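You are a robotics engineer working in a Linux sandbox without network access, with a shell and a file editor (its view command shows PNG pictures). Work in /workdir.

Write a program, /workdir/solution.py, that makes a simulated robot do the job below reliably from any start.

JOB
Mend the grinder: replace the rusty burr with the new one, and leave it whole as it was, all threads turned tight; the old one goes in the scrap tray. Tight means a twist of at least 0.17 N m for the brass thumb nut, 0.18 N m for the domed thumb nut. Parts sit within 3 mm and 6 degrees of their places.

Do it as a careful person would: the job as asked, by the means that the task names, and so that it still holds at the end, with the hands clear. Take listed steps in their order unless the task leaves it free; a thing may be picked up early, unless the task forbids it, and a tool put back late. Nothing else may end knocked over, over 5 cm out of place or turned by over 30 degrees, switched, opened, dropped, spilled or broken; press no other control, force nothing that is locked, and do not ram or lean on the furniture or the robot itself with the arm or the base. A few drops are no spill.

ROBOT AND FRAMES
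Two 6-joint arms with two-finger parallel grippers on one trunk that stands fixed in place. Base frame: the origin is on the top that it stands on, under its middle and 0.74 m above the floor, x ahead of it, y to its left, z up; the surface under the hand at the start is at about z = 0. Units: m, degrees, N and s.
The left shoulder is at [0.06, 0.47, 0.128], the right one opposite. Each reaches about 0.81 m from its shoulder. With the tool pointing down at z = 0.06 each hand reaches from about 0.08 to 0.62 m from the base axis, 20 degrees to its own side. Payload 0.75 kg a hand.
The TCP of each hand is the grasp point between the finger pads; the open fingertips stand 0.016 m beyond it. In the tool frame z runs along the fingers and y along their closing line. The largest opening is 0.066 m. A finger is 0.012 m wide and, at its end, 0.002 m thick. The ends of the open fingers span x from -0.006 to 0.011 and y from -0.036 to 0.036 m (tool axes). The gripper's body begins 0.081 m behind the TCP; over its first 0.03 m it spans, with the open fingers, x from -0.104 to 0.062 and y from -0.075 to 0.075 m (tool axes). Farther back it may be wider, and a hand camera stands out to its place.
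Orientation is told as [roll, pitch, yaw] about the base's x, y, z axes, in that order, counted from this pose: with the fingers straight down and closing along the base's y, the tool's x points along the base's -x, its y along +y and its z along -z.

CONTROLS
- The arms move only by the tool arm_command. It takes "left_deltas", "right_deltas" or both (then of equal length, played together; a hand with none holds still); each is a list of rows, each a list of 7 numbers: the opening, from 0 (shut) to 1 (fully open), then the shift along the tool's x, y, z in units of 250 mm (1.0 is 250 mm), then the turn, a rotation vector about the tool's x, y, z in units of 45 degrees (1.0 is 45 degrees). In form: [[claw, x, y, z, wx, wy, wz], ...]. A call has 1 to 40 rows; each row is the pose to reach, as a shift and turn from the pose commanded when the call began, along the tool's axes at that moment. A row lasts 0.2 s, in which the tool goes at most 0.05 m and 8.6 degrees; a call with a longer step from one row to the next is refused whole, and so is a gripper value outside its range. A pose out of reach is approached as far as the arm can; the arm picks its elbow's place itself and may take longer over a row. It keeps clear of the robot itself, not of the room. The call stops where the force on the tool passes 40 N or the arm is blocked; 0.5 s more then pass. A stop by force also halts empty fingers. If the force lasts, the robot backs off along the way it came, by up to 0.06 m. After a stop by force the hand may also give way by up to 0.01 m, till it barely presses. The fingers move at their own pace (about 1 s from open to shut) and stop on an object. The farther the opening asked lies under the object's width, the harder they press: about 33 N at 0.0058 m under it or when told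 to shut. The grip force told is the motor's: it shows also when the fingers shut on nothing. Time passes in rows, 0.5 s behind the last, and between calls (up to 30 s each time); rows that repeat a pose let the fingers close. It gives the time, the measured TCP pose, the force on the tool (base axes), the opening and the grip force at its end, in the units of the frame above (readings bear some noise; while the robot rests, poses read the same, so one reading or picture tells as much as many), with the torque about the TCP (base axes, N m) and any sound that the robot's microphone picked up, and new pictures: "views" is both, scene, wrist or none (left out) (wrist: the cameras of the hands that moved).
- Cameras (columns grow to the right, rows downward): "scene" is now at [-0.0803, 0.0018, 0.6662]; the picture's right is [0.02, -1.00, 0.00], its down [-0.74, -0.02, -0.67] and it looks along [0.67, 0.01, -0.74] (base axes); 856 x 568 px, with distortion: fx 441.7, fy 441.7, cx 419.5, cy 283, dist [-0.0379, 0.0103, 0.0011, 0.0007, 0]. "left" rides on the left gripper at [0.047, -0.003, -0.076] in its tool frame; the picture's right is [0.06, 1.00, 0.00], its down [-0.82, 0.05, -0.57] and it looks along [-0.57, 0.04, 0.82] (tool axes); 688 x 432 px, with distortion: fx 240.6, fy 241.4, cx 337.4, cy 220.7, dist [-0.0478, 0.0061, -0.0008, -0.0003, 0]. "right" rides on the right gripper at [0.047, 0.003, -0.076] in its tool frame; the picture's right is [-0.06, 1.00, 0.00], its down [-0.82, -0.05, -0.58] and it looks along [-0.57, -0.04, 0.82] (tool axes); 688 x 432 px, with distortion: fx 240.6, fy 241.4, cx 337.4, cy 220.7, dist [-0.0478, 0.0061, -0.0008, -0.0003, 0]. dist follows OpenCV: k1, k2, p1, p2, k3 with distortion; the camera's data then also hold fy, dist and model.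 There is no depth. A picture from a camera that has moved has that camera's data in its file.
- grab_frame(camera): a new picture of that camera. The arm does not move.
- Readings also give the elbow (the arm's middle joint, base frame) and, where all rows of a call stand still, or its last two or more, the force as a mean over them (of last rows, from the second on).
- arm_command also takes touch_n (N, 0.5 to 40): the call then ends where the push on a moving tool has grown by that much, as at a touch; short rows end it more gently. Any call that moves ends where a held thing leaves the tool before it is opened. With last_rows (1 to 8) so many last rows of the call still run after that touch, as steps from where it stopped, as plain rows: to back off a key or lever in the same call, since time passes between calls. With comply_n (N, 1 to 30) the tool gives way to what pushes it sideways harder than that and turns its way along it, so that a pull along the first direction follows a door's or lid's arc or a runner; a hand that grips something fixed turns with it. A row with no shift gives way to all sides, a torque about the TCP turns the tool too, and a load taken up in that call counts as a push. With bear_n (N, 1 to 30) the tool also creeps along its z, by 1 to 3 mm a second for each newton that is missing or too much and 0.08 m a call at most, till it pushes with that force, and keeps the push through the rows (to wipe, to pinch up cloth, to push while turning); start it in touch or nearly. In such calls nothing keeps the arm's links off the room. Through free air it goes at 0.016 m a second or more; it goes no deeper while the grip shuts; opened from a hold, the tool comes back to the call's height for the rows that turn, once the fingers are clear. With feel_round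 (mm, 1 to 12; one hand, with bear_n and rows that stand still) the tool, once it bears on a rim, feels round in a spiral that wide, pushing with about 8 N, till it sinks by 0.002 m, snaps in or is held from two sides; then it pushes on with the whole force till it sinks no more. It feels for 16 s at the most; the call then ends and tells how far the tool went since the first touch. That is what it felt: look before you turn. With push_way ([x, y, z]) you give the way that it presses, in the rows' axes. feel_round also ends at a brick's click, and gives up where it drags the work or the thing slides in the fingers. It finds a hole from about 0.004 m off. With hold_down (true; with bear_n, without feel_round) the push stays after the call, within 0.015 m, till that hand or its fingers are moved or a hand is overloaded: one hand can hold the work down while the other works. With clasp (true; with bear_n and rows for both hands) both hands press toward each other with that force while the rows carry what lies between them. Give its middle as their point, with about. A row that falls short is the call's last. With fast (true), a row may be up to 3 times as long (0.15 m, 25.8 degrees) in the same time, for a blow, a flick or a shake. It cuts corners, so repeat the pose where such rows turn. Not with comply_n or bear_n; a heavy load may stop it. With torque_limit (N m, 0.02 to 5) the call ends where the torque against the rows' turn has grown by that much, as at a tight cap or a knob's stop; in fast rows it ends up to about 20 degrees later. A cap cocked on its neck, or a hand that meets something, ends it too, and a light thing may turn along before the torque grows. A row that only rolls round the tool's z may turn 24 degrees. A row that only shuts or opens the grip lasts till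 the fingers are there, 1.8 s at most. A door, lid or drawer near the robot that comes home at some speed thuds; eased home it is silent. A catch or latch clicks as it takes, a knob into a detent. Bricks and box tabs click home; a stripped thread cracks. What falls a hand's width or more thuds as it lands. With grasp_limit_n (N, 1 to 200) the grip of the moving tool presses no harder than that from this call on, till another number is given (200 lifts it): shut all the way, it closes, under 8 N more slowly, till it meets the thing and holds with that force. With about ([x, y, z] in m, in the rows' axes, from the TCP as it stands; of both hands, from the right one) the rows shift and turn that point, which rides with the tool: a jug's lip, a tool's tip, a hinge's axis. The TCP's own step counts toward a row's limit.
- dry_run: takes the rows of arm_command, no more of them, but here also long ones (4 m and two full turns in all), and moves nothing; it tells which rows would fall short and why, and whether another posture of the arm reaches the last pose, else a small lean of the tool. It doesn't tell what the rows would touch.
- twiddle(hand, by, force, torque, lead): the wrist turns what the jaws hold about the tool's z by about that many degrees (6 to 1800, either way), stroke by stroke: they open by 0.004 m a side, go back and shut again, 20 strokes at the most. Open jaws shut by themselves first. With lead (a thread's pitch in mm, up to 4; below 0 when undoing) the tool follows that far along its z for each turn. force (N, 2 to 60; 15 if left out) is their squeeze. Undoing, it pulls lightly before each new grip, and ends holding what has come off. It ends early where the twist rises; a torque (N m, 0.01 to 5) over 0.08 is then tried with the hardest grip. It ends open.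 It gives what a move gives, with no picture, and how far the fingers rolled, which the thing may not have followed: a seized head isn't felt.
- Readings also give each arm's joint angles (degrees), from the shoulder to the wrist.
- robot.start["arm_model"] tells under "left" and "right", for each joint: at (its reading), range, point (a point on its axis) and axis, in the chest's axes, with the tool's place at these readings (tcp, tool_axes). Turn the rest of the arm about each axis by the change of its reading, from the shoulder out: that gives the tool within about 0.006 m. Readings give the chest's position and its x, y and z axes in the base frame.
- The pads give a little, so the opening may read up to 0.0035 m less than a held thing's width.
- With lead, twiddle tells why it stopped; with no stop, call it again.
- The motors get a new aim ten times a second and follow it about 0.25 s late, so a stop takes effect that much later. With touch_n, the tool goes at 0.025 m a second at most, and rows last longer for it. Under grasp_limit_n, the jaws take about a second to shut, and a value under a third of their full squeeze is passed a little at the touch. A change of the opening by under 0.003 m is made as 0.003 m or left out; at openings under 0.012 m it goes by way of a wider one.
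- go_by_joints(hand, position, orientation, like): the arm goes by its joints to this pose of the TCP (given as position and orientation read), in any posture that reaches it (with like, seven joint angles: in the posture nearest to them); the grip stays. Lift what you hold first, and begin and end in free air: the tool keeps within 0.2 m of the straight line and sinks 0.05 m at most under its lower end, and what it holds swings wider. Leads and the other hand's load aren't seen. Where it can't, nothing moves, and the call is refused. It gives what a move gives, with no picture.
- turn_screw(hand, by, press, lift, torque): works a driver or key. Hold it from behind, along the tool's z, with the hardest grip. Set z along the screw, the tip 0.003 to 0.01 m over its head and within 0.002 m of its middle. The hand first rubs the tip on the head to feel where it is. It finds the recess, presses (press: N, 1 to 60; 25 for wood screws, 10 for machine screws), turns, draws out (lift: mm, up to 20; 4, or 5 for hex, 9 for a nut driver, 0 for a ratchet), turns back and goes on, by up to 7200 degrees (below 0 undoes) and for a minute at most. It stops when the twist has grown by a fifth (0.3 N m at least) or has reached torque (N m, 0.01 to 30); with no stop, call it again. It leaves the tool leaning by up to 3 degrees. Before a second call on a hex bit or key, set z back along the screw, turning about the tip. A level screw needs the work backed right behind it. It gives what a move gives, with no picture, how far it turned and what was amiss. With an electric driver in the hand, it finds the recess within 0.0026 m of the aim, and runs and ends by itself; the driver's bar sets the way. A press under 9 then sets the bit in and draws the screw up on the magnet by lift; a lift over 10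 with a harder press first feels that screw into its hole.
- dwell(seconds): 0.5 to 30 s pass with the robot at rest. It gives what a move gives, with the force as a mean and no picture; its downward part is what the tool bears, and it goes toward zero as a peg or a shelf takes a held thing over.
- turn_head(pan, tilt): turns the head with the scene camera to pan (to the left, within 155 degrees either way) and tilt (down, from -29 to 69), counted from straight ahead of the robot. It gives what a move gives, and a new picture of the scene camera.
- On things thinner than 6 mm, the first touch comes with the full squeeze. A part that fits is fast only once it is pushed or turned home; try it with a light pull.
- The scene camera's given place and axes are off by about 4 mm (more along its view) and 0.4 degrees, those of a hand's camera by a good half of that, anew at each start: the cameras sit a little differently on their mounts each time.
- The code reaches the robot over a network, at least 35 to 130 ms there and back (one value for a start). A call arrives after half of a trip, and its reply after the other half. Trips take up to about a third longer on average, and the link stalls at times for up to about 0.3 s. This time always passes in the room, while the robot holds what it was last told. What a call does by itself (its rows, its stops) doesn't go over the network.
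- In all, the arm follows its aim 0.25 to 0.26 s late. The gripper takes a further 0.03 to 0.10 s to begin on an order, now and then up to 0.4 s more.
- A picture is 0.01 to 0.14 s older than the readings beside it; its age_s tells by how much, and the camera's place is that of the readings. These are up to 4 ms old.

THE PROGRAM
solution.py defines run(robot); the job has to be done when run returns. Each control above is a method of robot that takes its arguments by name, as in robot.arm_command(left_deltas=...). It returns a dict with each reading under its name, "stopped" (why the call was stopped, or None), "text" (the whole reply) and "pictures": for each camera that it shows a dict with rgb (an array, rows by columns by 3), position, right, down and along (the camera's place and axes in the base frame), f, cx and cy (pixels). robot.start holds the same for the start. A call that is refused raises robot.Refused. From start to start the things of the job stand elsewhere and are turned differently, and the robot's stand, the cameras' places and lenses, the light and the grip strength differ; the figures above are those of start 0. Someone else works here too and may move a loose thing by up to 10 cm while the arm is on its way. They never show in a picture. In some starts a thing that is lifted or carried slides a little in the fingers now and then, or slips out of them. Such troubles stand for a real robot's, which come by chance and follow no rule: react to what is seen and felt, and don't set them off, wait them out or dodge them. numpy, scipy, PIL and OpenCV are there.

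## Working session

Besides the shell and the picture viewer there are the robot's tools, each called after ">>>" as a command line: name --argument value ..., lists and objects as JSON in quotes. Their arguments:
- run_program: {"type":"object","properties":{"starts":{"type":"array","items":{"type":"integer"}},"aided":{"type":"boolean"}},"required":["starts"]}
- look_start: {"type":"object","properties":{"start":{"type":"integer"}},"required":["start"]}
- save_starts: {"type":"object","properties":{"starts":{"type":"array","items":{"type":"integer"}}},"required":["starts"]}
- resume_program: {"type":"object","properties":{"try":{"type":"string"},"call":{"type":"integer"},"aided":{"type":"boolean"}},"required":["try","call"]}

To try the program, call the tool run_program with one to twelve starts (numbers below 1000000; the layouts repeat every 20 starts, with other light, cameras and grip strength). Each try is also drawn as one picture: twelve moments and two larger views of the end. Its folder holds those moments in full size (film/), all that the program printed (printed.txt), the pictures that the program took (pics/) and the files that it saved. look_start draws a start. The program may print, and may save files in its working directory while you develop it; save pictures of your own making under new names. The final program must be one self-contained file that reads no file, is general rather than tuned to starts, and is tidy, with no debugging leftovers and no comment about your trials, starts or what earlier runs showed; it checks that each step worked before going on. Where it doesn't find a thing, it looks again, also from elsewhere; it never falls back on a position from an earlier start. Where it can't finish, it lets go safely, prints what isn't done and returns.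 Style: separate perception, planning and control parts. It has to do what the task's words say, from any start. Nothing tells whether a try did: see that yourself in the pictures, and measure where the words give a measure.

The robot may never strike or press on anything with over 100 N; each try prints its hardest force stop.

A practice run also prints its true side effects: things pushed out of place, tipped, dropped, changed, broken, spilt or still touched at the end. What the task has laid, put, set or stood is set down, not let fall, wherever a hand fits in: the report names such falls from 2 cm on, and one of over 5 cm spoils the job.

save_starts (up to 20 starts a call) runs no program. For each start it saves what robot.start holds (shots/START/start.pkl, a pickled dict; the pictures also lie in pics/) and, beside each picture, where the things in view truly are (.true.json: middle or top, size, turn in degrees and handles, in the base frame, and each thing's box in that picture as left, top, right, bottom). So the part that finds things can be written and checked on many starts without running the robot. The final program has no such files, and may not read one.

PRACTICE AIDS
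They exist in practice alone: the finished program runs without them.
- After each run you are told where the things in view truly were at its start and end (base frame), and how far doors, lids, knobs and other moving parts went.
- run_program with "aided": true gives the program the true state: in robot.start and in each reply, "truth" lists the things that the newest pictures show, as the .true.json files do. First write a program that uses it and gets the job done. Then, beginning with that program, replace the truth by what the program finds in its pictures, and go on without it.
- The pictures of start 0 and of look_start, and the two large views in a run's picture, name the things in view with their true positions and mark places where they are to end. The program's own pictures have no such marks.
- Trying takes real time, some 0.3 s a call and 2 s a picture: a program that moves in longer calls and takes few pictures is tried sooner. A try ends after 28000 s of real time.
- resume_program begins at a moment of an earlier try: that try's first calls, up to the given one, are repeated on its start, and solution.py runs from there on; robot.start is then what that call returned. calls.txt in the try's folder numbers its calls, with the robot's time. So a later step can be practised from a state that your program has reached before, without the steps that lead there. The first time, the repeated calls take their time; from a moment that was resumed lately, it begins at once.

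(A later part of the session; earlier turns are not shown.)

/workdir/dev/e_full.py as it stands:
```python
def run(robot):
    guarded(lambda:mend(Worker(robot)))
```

```bash
cd /workdir/dev; ls -la; wc -l p*.py devlog.py e_full.py; cat mk.sh; cat p0_head.py p1_shapes.py p1b_parts.py
```

```text
total 35236
drwxr-xr-x 4 agent agent     4096 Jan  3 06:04 .
drwxr-xr-x 7 agent agent     4096 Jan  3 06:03 ..
-rw-r--r-- 1 agent agent     2337 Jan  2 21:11 ba1.py
-rw-r--r-- 1 agent agent     3364 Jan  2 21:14 ba2.py
-rw-r--r-- 1 agent agent     1701 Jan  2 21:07 base.py
-rw-r--r-- 1 agent agent     5732 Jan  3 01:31 devlog.py
-rw-r--r-- 1 agent agent     3645 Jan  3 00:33 dv.py
-rw-r--r-- 1 agent agent     1003 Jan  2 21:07 e1.py
-rw-r--r-- 1 agent agent     3761 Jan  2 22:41 e10.py
-rw-r--r-- 1 agent agent     1713 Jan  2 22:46 e10lib.py
-rw-r--r-- 1 agent agent     1151 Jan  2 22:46 e11.py
-rw-r--r-- 1 agent agent      934 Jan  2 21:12 e2.py
-rw-r--r-- 1 agent agent     1510 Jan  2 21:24 e3.py
-rw-r--r-- 1 agent agent     1178 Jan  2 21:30 e4.py
-rw-r--r-- 1 agent agent     2549 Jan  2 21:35 e5.py
-rw-r--r-- 1 agent agent     2717 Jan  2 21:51 e6.py
-rw-r--r-- 1 agent agent     2174 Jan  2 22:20 e7.py
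-rw-r--r-- 1 agent agent      811 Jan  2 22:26 e8.py
-rw-r--r-- 1 agent agent     1320 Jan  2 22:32 e9.py
-rw-r--r-- 1 agent agent       56 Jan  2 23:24 e_full.py
-rw-r--r-- 1 agent agent     2236 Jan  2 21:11 fit.py
-rw-r--r-- 1 agent agent     1035 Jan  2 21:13 kin.py
-rw-r--r-- 1 agent agent 17833088 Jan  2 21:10 left_stack.npy
-rw-r--r-- 1 agent agent      622 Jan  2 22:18 m1.py
-rw-r--r-- 1 agent agent      927 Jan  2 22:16 m2.py
-rw-r--r-- 1 agent agent     1007 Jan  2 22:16 m3.py
-rw-r--r-- 1 agent agent      243 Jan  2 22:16 m4.py
-rw-r--r-- 1 agent agent     1150 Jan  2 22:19 m5.py
-rw-r--r-- 1 agent agent     1384 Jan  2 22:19 m6.py
-rw-r--r-- 1 agent agent      790 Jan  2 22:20 m7.py
-rw-r--r-- 1 agent agent     3290 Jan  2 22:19 meas.py
-rw-r--r-- 1 agent agent      158 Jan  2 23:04 mk.sh
drwxr-xr-x 2 agent agent     4096 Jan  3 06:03 old
drwxr-xr-x 2 agent agent     4096 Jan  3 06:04 old16
-rw-r--r-- 1 agent agent     3647 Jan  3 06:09 p0_head.py
-rw-r--r-- 1 agent agent     8528 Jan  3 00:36 p1_shapes.py
-rw-r--r-- 1 agent agent     5850 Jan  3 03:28 p1b_parts.py
-rw-r--r-- 1 agent agent    13067 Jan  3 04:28 p2_fit.py
-rw-r--r-- 1 agent agent    12826 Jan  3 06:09 p2b_world.py
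-rw-r--r-- 1 agent agent     3357 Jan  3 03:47 p3a_chain.py
-rw-r--r-- 1 agent agent    17509 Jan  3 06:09 p3b_plan.py
-rw-r--r-- 1 agent agent     8604 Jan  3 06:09 p4_arm.py
-rw-r--r-- 1 agent agent    30596 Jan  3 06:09 p5_job.py
-rw-r--r-- 1 agent agent        0 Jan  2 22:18 parts_dev.py
-rw-r--r-- 1 agent agent 17833088 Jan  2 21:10 right_stack.npy
-rw-r--r-- 1 agent agent      918 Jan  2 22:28 sid.py
-rw-r--r-- 1 agent agent     1040 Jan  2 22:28 sid2.py
-rw-r--r-- 1 agent agent      635 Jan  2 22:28 sid3.py
-rw-r--r-- 1 agent agent      942 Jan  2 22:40 sid4.py
-rw-r--r-- 1 agent agent     1347 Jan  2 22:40 sid5.py
-rw-r--r-- 1 agent agent      417 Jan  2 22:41 sid6.py
-rw-r--r-- 1 agent agent     1986 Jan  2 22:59 t1.py
-rw-r--r-- 1 agent agent      639 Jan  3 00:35 t10.py
-rw-r--r-- 1 agent agent      654 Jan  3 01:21 t11.py
-rw-r--r-- 1 agent agent      613 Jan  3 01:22 t12.py
-rw-r--r-- 1 agent agent      729 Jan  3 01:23 t13.py
-rw-r--r-- 1 agent agent      716 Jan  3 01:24 t14.py
-rw-r--r-- 1 agent agent      987 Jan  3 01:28 t15.py
-rw-r--r-- 1 agent agent      397 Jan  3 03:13 t16.py
-rw-r--r-- 1 agent agent      318 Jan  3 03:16 t17.py
-rw-r--r-- 1 agent agent      110 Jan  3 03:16 t18.py
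-rw-r--r-- 1 agent agent      385 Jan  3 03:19 t19.py
-rw-r--r-- 1 agent agent      740 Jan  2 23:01 t2.py
-rw-r--r-- 1 agent agent     1318 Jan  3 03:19 t20.py
-rw-r--r-- 1 agent agent      743 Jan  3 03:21 t21.py
-rw-r--r-- 1 agent agent     1163 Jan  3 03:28 t22.py
-rw-r--r-- 1 agent agent      506 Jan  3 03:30 t23.py
-rw-r--r-- 1 agent agent     2296 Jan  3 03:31 t24.py
-rw-r--r-- 1 agent agent     1215 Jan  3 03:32 t25.py
-rw-r--r-- 1 agent agent      884 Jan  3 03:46 t26.py
-rw-r--r-- 1 agent agent      193 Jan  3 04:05 t27.py
-rw-r--r-- 1 agent agent      696 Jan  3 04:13 t28.py
-rw-r--r-- 1 agent agent     1198 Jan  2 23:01 t3.py
-rw-r--r-- 1 agent agent     2035 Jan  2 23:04 t4.py
-rw-r--r-- 1 agent agent     1177 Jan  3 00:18 t5.py
-rw-r--r-- 1 agent agent     1806 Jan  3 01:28 t6.py
-rw-r--r-- 1 agent agent     1078 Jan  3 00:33 t7.py
-rw-r--r-- 1 agent agent      366 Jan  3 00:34 t8.py
-rw-r--r-- 1 agent agent     2429 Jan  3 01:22 t9.py
-rw-r--r-- 1 agent agent      775 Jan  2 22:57 v1.py
-rw-r--r-- 1 agent agent     2887 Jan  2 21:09 vis.py
   127 p0_head.py
   175 p1_shapes.py
    96 p1b_parts.py
   243 p2_fit.py
   258 p2b_world.py
    70 p3a_chain.py
   302 p3b_plan.py
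   181 p4_arm.py
   641 p5_job.py
     0 parts_dev.py
    77 devlog.py
     2 e_full.py
  2172 total
cd /workdir/dev; cat p0_head.py p1_shapes.py p1b_parts.py p2_fit.py p2b_world.py p3a_chain.py p3b_plan.py p4_arm.py p5_job.py devlog.py "$@" > ../solution.py
"""Mend a coffee grinder: strip it, swap the rusty burr for the new one, and build it up again.

Lengths are in metres and angles in degrees unless a name says otherwise; poses are 4 x 4 matrices.
"""
from contextlib import suppress
from dataclasses import dataclass
from functools import cached_property, lru_cache
from itertools import chain, product

import cv2
import numpy as np
from scipy.ndimage import maximum_filter1d
from scipy.spatial import ConvexHull, cKDTree
from scipy.spatial.transform import Rotation

# ======================================================================================
# Geometry
# ======================================================================================

UP = np.array([0.0, 0.0, 1.0])
TOOL_DOWN = np.diag([-1.0, 1.0, -1.0])
FULL_OPENING = 0.066


class Trouble(Exception):
    """A step did not work; it may be tried again after a fresh look."""


class Lost(Trouble):
    """A thing is not where it should be: in the hand, or at its last known place."""


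class Impasse(Exception):
    """The job cannot be finished."""


def turn(rotvec):
    return cv2.Rodrigues(np.radians(np.asarray(rotvec, float)))[0]


def turn_of(matrix):
    return Rotation.from_matrix(matrix[:3, :3]).as_rotvec(degrees=True)


def pose(position=(0, 0, 0), axes=None):
    result = np.eye(4)
    result[:3, 3] = position
    if axes is not None:
        result[:3, :3] = axes
    return result


def upright(x, y, z, yaw=0.0):
    return pose((x, y, z), turn([0, 0, yaw]))


def shifted(frame, shift):
    return pose(frame[:3, 3] + shift, frame[:3, :3])


def inverse(frame):
    return pose(-frame[:3, :3].T @ frame[:3, 3], frame[:3, :3].T)


def carry(frame, points):
    return np.asarray(points, float) @ frame[:3, :3].T + frame[:3, 3]


def nudged(frame, step):
    """The frame shifted by step[:3] and turned about its origin by step[3:], both in outer axes."""
    return pose(frame[:3, 3] + step[:3], turn(step[3:]) @ frame[:3, :3])


def pivot(point, rotvec):
    """The motion that turns about a point."""
    axes = turn(rotvec)
    return pose(point - axes @ point, axes)


def difference(frame, origin):
    """The step that nudges origin onto frame."""
    return np.r_[frame[:3, 3] - origin[:3, 3], turn_of(frame[:3, :3] @ origin[:3, :3].T)]


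def between(start, end, pace, turn_pace=5.0):
    """Evenly spaced poses on the straight way from start to end, without the first."""
    step = difference(end, start)
    count = int(max(1, np.ceil(max(np.linalg.norm(step[:3]) / pace, np.linalg.norm(step[3:]) / turn_pace))))
    return [nudged(start, step * i / count) for i in range(1, count + 1)]


def distance_across(points, point):
    """Distance as seen from above."""
    return np.linalg.norm(np.asarray(points)[..., :2] - point[:2], axis=-1)


def nearest_axes(matrix):
    u, _, v = np.linalg.svd(np.asarray(matrix, float))
    return u @ v


def yaw_of(frame):
    return np.degrees(np.arctan2(frame[1, 0] - frame[0, 1], frame[0, 0] + frame[1, 1]))


def tilt_of(frame):
    return np.degrees(np.arccos(np.clip(frame[2, 2], -1, 1)))


def levelled(frame):
    return upright(*frame[:3, 3], yaw_of(frame))


def wrap(angle, period=360.0):
    return (angle + period / 2) % period - period / 2


def tool_axes(yaw, lean=0.0):
    """Fingers down, turned by yaw, then leaned about their closing line toward the camera's side."""
    return turn([0, 0, yaw]) @ turn([0, -lean, 0]) @ TOOL_DOWN


def spread(shift, angle):
    """Covariance of a step from its standard deviations, each one number or three."""
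    return np.diag(np.r_[np.broadcast_to(shift, 3), np.broadcast_to(angle, 3)] ** 2)


# ======================================================================================
# Shapes
# ======================================================================================
# An outline is an array of samples: point, tangent, polarity. It runs anticlockwise round what it
# bounds; the polarity is 1 where the outside is brighter, -1 where it is darker, and 0 for either.

def segment(a, b, count, polarity=0):
    a, b = np.asarray(a, float), np.asarray(b, float)
    along = (np.arange(count)[:, None] + 0.5) / count
    return np.c_[a + along * (b - a), np.tile((b - a) / np.linalg.norm(b - a), (count, 1)), np.full(count, polarity)]


def circle(radius, z, count, polarity=0, x=0.0, y=0.0):
    angle = np.linspace(0, 2 * np.pi, count, endpoint=False)
    cos, sin, zero = np.cos(angle), np.sin(angle), np.zeros(count)
    return np.c_[x + radius * cos, y + radius * sin, zero + z, -sin, cos, zero, zero + polarity]


def rectangle(half_x, half_y, z, count, polarity=0, rounding=0.0):
    x, y = half_x - rounding, half_y - rounding
    sides = (((x, half_y), (-x, half_y)), ((-half_x, y), (-half_x, -y)), ((-x, -half_y), (x, -half_y)),
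             ((half_x, -y), (half_x, y)))
    return np.vstack([segment((*a, z), (*b, z), count, polarity) for a, b in sides])


def placed(frame, outline):
    return np.c_[carry(frame, outline[:, :3]), outline[:, 3:6] @ frame[:3, :3].T, outline[:, 6:]]


class Lump:
    """A convex solid; count is the number of samples that its silhouette gives to an outline."""

    def __init__(self, corners, count=0, polarity=0):
        hull = ConvexHull(corners)
        self.corners, self.count, self.polarity = hull.points[hull.vertices], count, polarity
        self.planes = np.unique(hull.equations.round(6) + 0.0, axis=0)
        self.faces = hull.points[hull.simplices]

    def surface(self, spacing):
        """Points that cover the faces."""
        points = []
        for face in self.faces:
            count = int(np.ceil(np.linalg.norm(face - np.roll(face, 1, 0), axis=1).max() / spacing))
            i, j = np.triu_indices(count + 1)
            points.append(np.c_[i, j - i, count - j] @ face / count)
        return np.vstack(points)

    def silhouette(self, eye):
        ahead = self.corners.mean(0) - eye
        ahead /= np.linalg.norm(ahead)
        across = np.cross(ahead, np.eye(3)[np.argmin(np.abs(ahead))])
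        rays = self.corners - eye
        flat = rays @ np.array([np.cross(ahead, across), across]).T / np.maximum(rays @ ahead, 1e-3)[:, None]
        ring = cv2.convexHull((1000 * flat).astype(np.float32), returnPoints=False).ravel()
        ring = np.r_[ring, ring[0]]
        way = np.r_[0, np.cumsum(np.linalg.norm(np.diff(flat[ring], axis=0), axis=1))]
        stops = (np.arange(self.count) + 0.5) / self.count * way[-1]
        side = np.searchsorted(way, stops) - 1
        a, b = self.corners[ring[side]], self.corners[ring[side + 1]]
        points = a + ((stops - way[side]) / (way[side + 1] - way[side]))[:, None] * (b - a)
        return np.c_[points, (b - a) / np.linalg.norm(b - a, axis=1)[:, None], np.full(self.count, self.polarity)]


def block(xs, ys, zs, count=0, polarity=0):
    """A box from its spans; a single number stands for the span from minus to plus that."""
    xs, ys = (span if np.ndim(span) else (-span, span) for span in (xs, ys))
    return Lump([(x, y, z) for x in xs for y in ys for z in zs], count, polarity)


def lathe(profile, count=0, polarity=0, x=0.0, y=0.0, sides=24):
    """A round solid from (radius, z) pairs."""
    swell = 1 + (np.pi / sides) ** 2 / 3
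    return Lump(np.vstack([circle(radius * swell, z, sides, 0, x, y)[:, :3] for radius, z in profile]), count, polarity)


def wall(section, pieces):
    """A hollow round solid as wedges, from the (radius, z) corners of its section."""
    rings = np.array([circle(radius, z, pieces)[:, :3] for radius, z in section])
    return [Lump(np.vstack([rings[:, i - 1], rings[:, i]])) for i in range(pieces)]


class Shape:
    """Solid lumps that hide things and stand in the way; sharp edges, and skins that only give a silhouette."""

    def __init__(self, lumps, edges=(), skins=()):
        self.lumps, self.edges = lumps, list(edges)
        self.skins = [lump for lump in (*lumps, *skins) if lump.count]
        self.planes = np.vstack([lump.planes for lump in lumps]).astype(np.float32)
        self.firsts = np.cumsum([0] + [len(lump.planes) for lump in lumps[:-1]])
        self.corners = np.vstack([lump.corners for lump in lumps])
        self.middle = (self.corners.min(0) + self.corners.max(0)) / 2
        self.radius = np.linalg.norm(self.corners - self.middle, axis=1).max()

    @cached_property
    def cloud(self):
        """Points that cover the solids."""
        spacing = max(0.004, self.radius / 30)
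        points = np.vstack([lump.surface(spacing) for lump in self.lumps])
        return points[np.unique(np.round(points / spacing), axis=0, return_index=True)[1]]

    def outline(self, eye):
        edges = np.vstack(self.edges + [skin.silhouette(eye) for skin in self.skins])
        return edges[~self.hides(eye, edges[:, :3], -0.0004)]

    def _heights(self, points):
        return self.planes[:, :3] @ np.atleast_2d(points).astype(np.float32).T + self.planes[:, 3:]

    def hides(self, eye, points, margin=0.0005):
        """Which points the solids, grown by margin, hide from the eye."""
        rays = points - eye
        nearest = np.clip(rays @ (self.middle - eye) / (rays * rays).sum(1), 0, 1)
        hidden = np.linalg.norm(eye + nearest[:, None] * rays - self.middle, axis=1) < self.radius + 0.002
        if hidden.any():
            a, b = self._heights(points[hidden]) - margin, self._heights(eye) - margin
            crossing = a / np.where(a == b, 1e-9, a - b)
            enter = np.maximum.reduceat(np.where(a > 0, np.where(b > 0, 2, crossing), 0), self.firsts)
            leave = np.minimum.reduceat(np.where((a <= 0) & (b > 0), crossing, 1), self.firsts)
            hidden[hidden] = (enter < leave).any(0)
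        return hidden

    def clearance(self, points):
        """How far the points are outside the solids, at the least."""
        gaps = np.linalg.norm(points - self.middle, axis=1) - self.radius
        near = gaps < 0.05
        if near.any():
            gaps[near] = np.maximum.reduceat(self._heights(points[near]), self.firsts).min(0)
        return gaps


class Group:
    """Several (shape, pose) pairs that are fitted as one rigid body."""

    def __init__(self, members):
        self.members = members

    def outline(self, eye):
        pieces = []
        for index, (shape, frame) in enumerate(self.members):
            edges = placed(frame, shape.outline(carry(inverse(frame), eye)))
            pieces.append(edges[~hidden_by(self.members[:index] + self.members[index + 1:], eye, edges[:, :3], -0.0002)])
        return np.vstack(pieces)


def hidden_by(members, eye, points, margin=0.0005):
    hidden = np.zeros(len(points), bool)
    for shape, frame in members:
        back = inverse(frame)
        hidden |= shape.hides(carry(back, eye), carry(back, points), margin)
    return hidden


class Fingers:
    """The outline of both fingers as the hand's camera sees them, in the tool frame."""

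    def __init__(self, width):
        self.lines, self.hulls = [], []
        for side in (1, -1):
            y = side * width / 2
            front, back = np.array([0.0080, y, 0.01535]), np.array([-0.00164, y, 0.01535])
            inner = np.array([-0.0160, y + side * 0.0040, -0.024])
            outer = np.array([0.0141, y + side * 0.0146, -0.014])
            corner = front + [0, side * 0.0025, 0]
            for a, b, count in ((back + 0.04 * (inner - back), back + 1.4 * (inner - back), 30),
                                (front + 0.15 * (back - front), back + 0.15 * (front - back), 10),
                                (corner + 1.3 * (outer - corner), corner + 0.05 * (outer - corner), 30)):
                self.lines.append(segment(a, b, count, 1) if side > 0 else segment(b, a, count, 1))
            tip = [(x, y, 0.016) for x in (0.008, -0.002) for y in (0, 0.0025)]
            tip += [(x, y, -0.040) for x in (0.019, -0.022) for y in (0.0045, 0.025)]
            root = [(x, y, z) for x in (0.027, -0.028) for y in (0.005, 0.032) for z in (-0.036, -0.056)]
            self.hulls += [(np.array(lump) + [0, width / 2, 0]) * [1, side, 1] for lump in (tip, root)]

    def outline(self, eye):
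        return np.vstack(self.lines)


# Each part's frame lies at the middle of its underside; the body's x points away from its drawer.
STUDS = ((-0.057, 0.057), (0.057, -0.057))
BODY = Shape(
    [block(0.0798, 0.0798, (0.001, 0.012), 100, 1), block(0.068, 0.068, (0.012, 0.081)),
     block(0.0738, 0.0738, (0.0814, 0.0849), 140, 1), block((-0.072, -0.068), 0.044, (0.013, 0.053)),
     block((-0.089, -0.072), 0.008, (0.025, 0.041)), lathe([(0.005, 0.085), (0.005, 0.139)], 16, sides=12),
     lathe([(0.004, 0.139), (0.003, 0.160)], sides=8), *wall([(0.025, 0.085), (0.030, 0.085), (0.028, 0.0952),
                                                             (0.026, 0.0952)], 8),
     *[lathe([(0.003, 0.085), (0.003, 0.0995)], 0, 0, x, y, 8) for x, y in STUDS]],
    [circle(0.025, 0.0956, 40, 1), circle(0.028, 0.0956, 40, -1), *[circle(0.002, 0.1, 8, -1, x, y) for x, y in STUDS]])
SEATED_HOPPER = Shape(
    [lathe([(0.011, 0.040), (0.011, 0.054)], sides=12), block(0.0055, 0.044, (0.041, 0.0465)),
     *wall([(0.031, 0.004), (0.035, 0.004), (0.047, 0.040), (0.047, 0.048), (0.045, 0.048)], 12),
     *[block(span, 0.069, (0, 0.0038)) for span in ((-0.069, -0.03), (0.03, 0.069))],
     *[block(0.03, span, (0, 0.0038)) for span in ((-0.069, -0.03), (0.03, 0.069))]],
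    [circle(0.0434, 0.0484, 70, 1), circle(0.011, 0.054, 16),
     *[segment((i * 0.0057, j * 0.013, 0.0465), (i * 0.0057, j * 0.04, 0.0465), 8) for i in (1, -1) for j in (1, -1)]])
HOPPER = Shape(
    SEATED_HOPPER.lumps,
    [*SEATED_HOPPER.edges, circle(0.0062, 0.054, 12, 1), *[circle(0.004, 0.0039, 10, 0, x, y) for x, y in STUDS]],
    [block(0.069, 0.069, (0.0003, 0.0037), 110, 1)])
BRASS_NUT = Shape(
    [lathe([(0.0131, 0.0053), (0.0131, 0.016)], 44), lathe([(0.0083, 0), (0.0083, 0.0053)], sides=12)],
    [circle(0.0130, 0.016, 20), circle(0.0037, 0.016, 8, 1), circle(0.0083, 0, 20), circle(0.0037, 0, 8, -1)])
DOMED_NUT = Shape(
    [lathe([(0.014, 0.005), (0.014, 0.0145), (0.0105, 0.0172), (0.006, 0.0192), (0.001, 0.020)], 56),
     lathe([(0.009, 0), (0.009, 0.005)], sides=12)],
    [circle(0.014, 0.0144, 24), circle(0.009, 0, 20), circle(0.0037, 0, 8, -1)])
CRANK = Shape(
    [block(0.0092, 0.0092, (0, 0.012), 20), block(0.007, (-0.089, -0.009), (0, 0.004), 50),
     lathe([(0.007, 0.006), (0.0122, 0.014), (0.0122, 0.0316), (0.008, 0.036)], 36, y=-0.0832)],
    [rectangle(0.004, 0.004, 0.012, 4, 1), rectangle(0.0092, 0.0092, 0.012, 6)])
BURR = Shape(
    [lathe([(0.0116, 0.022), (0.0116, 0.035)], 24), lathe([(0.0198, 0), (0.0198, 0.002), (0.012, 0.022)], 24)],
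    [circle(0.0116, 0.035, 32), circle(0.0063, 0.035, 20, 1), circle(0.0063, 0, 16, -1)])
BOARD = Shape([block(0.16, 0.36, (-0.012, 0))], [rectangle(0.16, 0.36, 0, 40, -1)])
TRAY = Shape(
    [block(0.053, 0.043, (0, 0.003)),
     *[block(0.054, span, (0, 0.021)) for span in ((-0.044, -0.0425), (0.0425, 0.044))],
     *[block(span, 0.044, (0, 0.021)) for span in ((-0.054, -0.0525), (0.0525, 0.054))]],
    [rectangle(0.055, 0.045, 0.022, 12, -1, 0.007), rectangle(0.052, 0.042, 0.022, 12, 1, 0.007),
     rectangle(0.0505, 0.0405, 0.006, 12, -1, 0.007)])
BOARD_TOP, TRAY_FLOOR = 0.012, 0.004
# Room kept free behind the board, where the leaflet stands, and round the robot's mast and feet.
BACKDROP = Shape([Lump([(x, y, z) for x, z in ((0.19, 0), (0.23, 0.27), (0.24, 0)) for y in (-0.36, 0.36)])])
MAST = Shape([block((-0.08, 0.05), 0.04, (0, 0.4))])
FOOT = Shape([lathe([(0.11, 0), (0.11, 0.02), (0.07, 0.12)], sides=10)])


@dataclass(frozen=True, eq=False)
class Kind:
    """What is known of a sort of part."""
    shape: Shape
    tip: float              # height of the fingertips over its underside when it is gripped
    girth: float            # its width between the pads
    gate: float = 0.0       # height over its seat at which its bore meets the shaft or stud
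    clear: float = 0.025    # height over its seat from which it can move sideways
    thread: float = 0.0     # length of its thread
    yaws: tuple = ()        # the ways to grip it, if it is not round
    weight: float = 0.0     # in newtons, if it is heavy enough to be felt
    falls: tuple = ()       # turns about its y after which it can also lie
    handles: tuple = ()     # (point, girth) by which it is gripped then

    @property
    def opening(self):
        return self.girth + FINGER_ROOM

    @cached_property
    def rests(self):
        """The poses in which it can lie on a level top, with its middle over the origin."""
        rests = []
        for fall in (0, *self.falls):
            yaws = range(0, 360, 8) if self.yaws else range(0, 360, 20) if fall % 180 else [0]
            rests += [self.resting(turn([0, 0, yaw]) @ turn([0, fall, 0])) for yaw in yaws]
        return rests

    def resting(self, axes):
        return pose(-np.r_[(axes @ self.shape.middle)[:2], (self.shape.corners @ axes[2]).min()], axes)


PITCH = 0.001
FINGER_ROOM = 0.011
KNOB = (0.0, -0.0832, 0.022)
DOMED_KIND = Kind(DOMED_NUT, tip=0.003, girth=0.026, gate=0.009, clear=0.022, thread=0.0065,
                  falls=(48, 90, 135, 180), handles=(((0, 0, 0.010), 0.026),))
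BRASS_KIND = Kind(BRASS_NUT, tip=0.003, girth=0.0235, gate=0.011, clear=0.023, thread=0.0063,
                  falls=(48, 90, 180), handles=(((0, 0, 0.0105), 0.0235),))
CRANK_KIND = Kind(CRANK, tip=0.0035, girth=0.0177, gate=0.021, clear=0.036, yaws=(90, -90),
                  falls=(80, -80, 180), handles=((KNOB, 0.024),))
HOPPER_KIND = Kind(HOPPER, tip=0.036, girth=0.0201, gate=0.035, clear=0.088, yaws=(90, -90), weight=5.0)
BURR_KIND = Kind(BURR, tip=0.0235, girth=0.0212, gate=0.075, clear=0.087,
                 falls=(103, 180), handles=(((0, 0, 0.029), 0.0212), ((0, 0, 0.003), 0.037)))
KNOB_KIND = Kind(CRANK, tip=0.017, girth=0.024)
CRANK_SAG = pose((0, 0, 0.001), turn([10, 0, 0]))       # how the crank hangs on its square without the nut
```

```bash
cd /workdir/dev; cat p2_fit.py
```

```text
# ======================================================================================
# Perception: pictures and outline fitting
# ======================================================================================

GAMMA = 2.2


class View:
    """A picture with its camera; frame is the camera's pose (right, down, along)."""

    def __init__(self, picture):
        self.rgb = np.asarray(picture["rgb"])
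        self.image = cv2.GaussianBlur(self.rgb.astype(np.float32) ** GAMMA, (0, 0), 0.6) ** (1 / GAMMA)
        axes = nearest_axes(np.array([picture["right"], picture["down"], picture["along"]]).T)
        self.frame = pose(picture["position"], axes)
        self.focal = np.array([picture["f"], picture.get("fy", picture["f"])], float)
        self.centre = np.array([picture["cx"], picture["cy"]], float)
        self.dist = np.array(picture.get("dist", np.zeros(5)), float)
        self.covered = np.zeros(self.rgb.shape[:2], bool)

    @property
    def eye(self):
        return self.frame[:3, 3]

    def project(self, points):
        local = (np.asarray(points, float) - self.eye) @ self.frame[:3, :3]
        depth = np.maximum(local[..., 2], 1e-4)
        x, y = local[..., 0] / depth, local[..., 1] / depth
        rr = np.minimum(x * x + y * y, 5.0)
        k1, k2, p1, p2, k3 = self.dist
        gain = 1 + rr * (k1 + rr * (k2 + rr * k3))
        bent = np.stack([x * gain + 2 * p1 * x * y + p2 * (rr + 2 * x * x),
                         y * gain + p1 * (rr + 2 * y * y) + 2 * p2 * x * y], -1)
        return np.clip(bent * self.focal + self.centre, -3e4, 3e4)

    def rays(self, pixels):
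        matrix = np.array([[self.focal[0], 0, self.centre[0]], [0, self.focal[1], self.centre[1]], [0, 0, 1]])
        flat = cv2.undistortPoints(np.asarray(pixels, float).reshape(-1, 1, 2), matrix, self.dist).reshape(-1, 2)
        return np.c_[flat, np.ones(len(flat))] @ self.frame[:3, :3].T

    def on_level(self, pixels, z):
        rays = self.rays(pixels)
        return self.eye + rays * ((z - self.eye[2]) / rays[:, 2])[:, None]

    def sees(self, pixels, border=4):
        height, width = self.covered.shape
        u, v = pixels[..., 0], pixels[..., 1]
        inside = (u > border) & (u < width - 1 - border) & (v > border) & (v < height - 1 - border)
        return inside & ~self.covered[np.clip(v.astype(int), 0, height - 1), np.clip(u.astype(int), 0, width - 1)]

    def sample(self, pixels):
        pixels = pixels.astype(np.float32)
        return cv2.remap(self.image, pixels[..., 0], pixels[..., 1], cv2.INTER_CUBIC,
                         borderMode=cv2.BORDER_REPLICATE)


def visible(view, points, obstacles=()):
    """Which points lie in the picture, with neither the fingers nor a (shape, pose) of obstacles before them."""
    seen = view.sees(view.project(points)) & ((points - view.eye) @ view.frame[:3, 2] > 0.02)
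    return seen & ~hidden_by(obstacles, view.eye, points)


def outline_in(view, shape, frame, obstacles):
    outline = placed(frame, shape.outline(carry(inverse(frame), view.eye)))
    return outline[visible(view, outline[:, :3], obstacles)]


class Scan:
    """What a picture shows across the samples of an outline, up to reach pixels to either side.

    slope tells how far each sample moves across for a step of the shape about its origin.
    """

    FAINT = 5

    def __init__(self, view, outline, origin, reach):
        points, tangents, polarity = outline[:, :3], outline[:, 3:6], outline[:, 6]
        pixels = view.project(points)
        motion = np.stack([view.project(points + probe) - pixels for probe in 1e-5 * np.eye(3)], 2) / 1e-5
        along = (motion @ tangents[..., None])[..., 0]
        along /= np.linalg.norm(along, axis=1)[:, None] + 1e-12
        normal = np.c_[-along[:, 1], along[:, 0]]
        slope = (normal[:, None] @ motion)[:, 0]
        self.slope = np.c_[slope, np.radians(np.cross(points - origin, slope))]
        self.reach, self.pitch = reach, 0.25 if reach <= 3 else 0.5
        span = int(round(1 / self.pitch))
        offsets = np.arange(-reach - 1.5, reach + 1.5 + self.pitch / 2, self.pitch)
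        across = pixels[:, None] + offsets[None, :, None] * normal[:, None]
        profile = np.abs(sum(view.sample(across + side * along[:, None]) for side in (-1, 0, 1))) / 3
        change, light = (values[:, span:] - values[:, :-span] for values in (profile, profile ** GAMMA))
        self.offsets = (offsets[span:] + offsets[:-span]) / 2
        self.strength = np.where(change.sum(2) * polarity[:, None] < 0, 0, np.linalg.norm(change, axis=2))
        self.light = np.linalg.norm(light, axis=2) * (self.strength > 0)

    def strongest(self):
        """The offset of the strongest edge at each sample, and whether there is one."""
        offsets, reach = self.offsets, self.reach
        best = np.argmax(self.strength * (1 - 0.3 * np.abs(offsets) / reach) * (np.abs(offsets) < reach + 0.6), 1)
        light = self.light * (np.abs(offsets - offsets[best][:, None]) < 1.9)
        weight = np.clip(light - 0.6 * light.max(1, keepdims=True), 0, None)
        offset = (weight * offsets).sum(1) / (weight.sum(1) + 1e-9)
        return offset, (self.strength[np.arange(len(best)), best] > self.FAINT) & (np.abs(offset) < reach)

    @cached_property
    def _nearest(self):
        peaks = (self.strength > self.FAINT) & (self.strength >= maximum_filter1d(self.strength, 5, axis=1))
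        edges = np.where(peaks, self.offsets, 1e3)
        return np.take_along_axis(edges, np.abs(edges[:, None] - self.offsets[:, None]).argmin(2), 1)

    def nearest(self, offsets):
        """The edges, however faint, that lie nearest to rows of offsets."""
        index = np.clip(np.round((offsets - self.offsets[0]) / self.pitch), 0, len(self.offsets) - 1).astype(int)
        return self._nearest[np.arange(len(self.slope)), index]


class Match:
    """The result of an outline fit: pose, its covariance, and the share and number of samples that agree."""

    def __init__(self, frame, covariance, share=0.0, count=0):
        self.frame, self.covariance, self.share, self.count = frame, covariance, share, count

    def worth(self):
        return self.share * self.count


@dataclass
class Fit:
    """Moves a shape from its expected pose, held by a prior covariance, till its outline lies on edges."""
    view: View
    shape: Shape
    expected: np.ndarray
    prior: np.ndarray
    obstacles: list = ()

    def scan(self, frame, reach):
        outline = outline_in(self.view, self.shape, frame, self.obstacles)
        return Scan(self.view, outline, frame[:3, 3], reach) if len(outline) >= 8 else None

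    def refine(self, frame, reaches):
        """Draws the outline from a first guess onto the strongest edges within ever shorter reaches."""
        stiffness = np.linalg.inv(self.prior)
        for reach in reaches:
            scan = self.scan(frame, reach)
            if scan is None:
                return Match(frame, self.prior)
            slope, (edges, found) = scan.slope, scan.strongest()
            drift, step = difference(frame, self.expected), np.zeros(6)
            for scale in (reach / 2, reach / 3, reach / 4, reach / 5, reach / 5):
                weight = found / (1 + ((slope @ step - edges) / scale) ** 2) ** 2 / max(0.6, reach / 2) ** 2
                information = slope.T @ (slope * weight[:, None]) + stiffness
                step = np.linalg.solve(information, slope.T @ (weight * edges) - stiffness @ drift)
            frame = nudged(frame, step)
        agree = found & (np.abs(slope @ step - edges) < 0.7)
        return Match(frame, np.linalg.inv(information), agree.mean(), int(agree.sum()))

    def rivals(self, frame, tries=600, keep=4):
        """Poses near a fit that suit more edges, faint ones too: a strong edge may have lured the outline."""
        scan = self.scan(frame, 10)
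        if scan is None:
            return []
        slope, stiffness, drift = scan.slope, np.linalg.inv(self.prior), difference(frame, self.expected)
        squares = (slope[:, :, None] * slope[:, None]).reshape(-1, 36)
        scatter = np.linalg.inv(0.22 * squares.mean(0).reshape(6, 6) + stiffness / 4)
        steps = np.random.default_rng(0).multivariate_normal(np.zeros(6), scatter, tries)
        for scale in (3, 3, 2, 2, 1.5, 1.5, 1, 1):
            edges = scan.nearest(steps @ slope.T)
            weight = 1 / (1 + ((steps @ slope.T - edges) / scale) ** 2) ** 2 / 0.6 ** 2
            steps = np.linalg.solve((weight @ squares).reshape(-1, 6, 6) + stiffness,
                                    ((weight * edges) @ slope - stiffness @ drift)[..., None])[..., 0]
        offsets = steps @ slope.T
        scores, best = np.exp(-(offsets - scan.nearest(offsets)) ** 2).sum(1), []
        while len(best) < keep and scores.max() > 0:
            best.append(np.argmax(scores))
            scores[np.abs(offsets - offsets[best[-1]]).max(1) < 2] = 0
        return [nudged(frame, steps[index]) for index in best]

    def search(self, tries, reach=10):
        """Fits from many first guesses drawn from the prior, and gives the fit that agrees best."""
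        draws = np.random.default_rng(0).multivariate_normal(np.zeros(6), self.prior, tries)
        draws[0] = 0
        stages = [stage for stage in (10, 10, 7, 5, 3, 2) if stage <= reach]
        best = max((self.refine(nudged(self.expected, draw), stages) for draw in draws), key=Match.worth)
        best = self.refine(best.frame, (2, 1.5))
        for _ in range(2):
            rivals = self.rivals(best.frame) if best.share < 0.88 else []
            rival = max((self.refine(frame, (1.5, 1.5)) for frame in rivals), key=Match.worth, default=best)
            if rival.worth() < 1.05 * best.worth():
                break
            best = rival
        return best


def edge_maps(view, tolerance):
    """How strong an edge lies near each pixel, less the clutter round it: 16 maps by the way to the
    brighter side, then 16 for either side."""
    gx, gy = (cv2.Sobel(view.image, cv2.CV_32F, *order, scale=1 / 8) for order in ((1, 0), (0, 1)))
    whole = np.sqrt((gx * gx + gy * gy).sum(2)) + 1e-3
    floor = 2 + 2 * np.median(whole)
    kernel = cv2.getStructuringElement(cv2.MORPH_ELLIPSE, (2 * tolerance + 1,) * 2)
    maps = np.zeros((32, *whole.shape), np.float32)
    for index in range(8):
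        change = gx * np.float32(np.cos(index * np.pi / 8)) + gy * np.float32(np.sin(index * np.pi / 8))
        strength = (np.linalg.norm(change, axis=2) / whole) ** 8 * whole ** 2 / (whole ** 2 + floor ** 2)
        brighter = change.sum(2) > 0
        for slots, layer in (([index], strength * brighter), ([index + 8], strength * ~brighter),
                             ([index + 16, index + 24], strength)):
            layer = cv2.dilate(layer, kernel)
            maps[slots] = layer - 0.5 * cv2.blur(layer, (10 * tolerance + 1,) * 2)
    return maps


def detect(view, shape, rests, spots, pitch, obstacles=(), keep=8, tile=0.08, apart=40):
    """Tries a shape in each resting pose at each spot; gives the best distinct poses with their scores."""
    spots = spots[view.sees(view.project(spots), -20) & ((spots - view.eye) @ view.frame[:3, 2] > 0.04)]
    if not len(spots):
        return []
    distance = np.percentile(np.linalg.norm(spots - view.eye, axis=1), 20)
    maps = edge_maps(view, int(np.clip(round(0.5 * pitch * view.focal[0] / distance), 1, 6)))
    height, width = view.covered.shape
    scores = np.zeros((len(spots), len(rests)))
    tiles = np.unique(np.floor(spots / tile), axis=0, return_inverse=True)[1].ravel()
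    for members in (np.flatnonzero(tiles == label) for label in range(tiles.max() + 1)):
        centre = spots[members].mean(0)
        for index, rest in enumerate(rests):
            outline = placed(rest, shape.outline(carry(inverse(rest), view.eye - centre)))
            outline = outline[::max(1, len(outline) // 50)]
            along = view.project(centre + outline[:, :3] + 1e-4 * outline[:, 3:6]) - view.project(centre + outline[:, :3])
            way = np.round(np.arctan2(along[:, 0], -along[:, 1]) * 8 / np.pi).astype(int)
            layer = np.where(outline[:, 6] == 0, 16 + way % 16, (way + 8 * (outline[:, 6] < 0)) % 16)
            pixels = view.project(spots[members, None] + outline[:, :3]) + 0.5
            seen = view.sees(pixels)
            u, v = np.clip(pixels[..., 0], 0, width - 1).astype(int), np.clip(pixels[..., 1], 0, height - 1).astype(int)
            scores[members, index] = (maps[layer, v, u] * seen).sum(1) / np.maximum(seen.sum(1), 0.75 * len(outline))
    scores[hidden_by(obstacles, view.eye, spots + [0, 0, 0.008])] = 0
    found = []
    while len(found) < keep and scores.max() > 0:
        spot, index = np.unravel_index(np.argmax(scores), scores.shape)
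        found.append((scores[spot, index], shifted(rests[index], spots[spot])))
        alike = [np.linalg.norm(difference(rest, rests[index])[3:]) < apart for rest in rests]
        scores[np.ix_(np.linalg.norm(spots - spots[spot], axis=1) < 0.015, alike)] = 0
    return found
```

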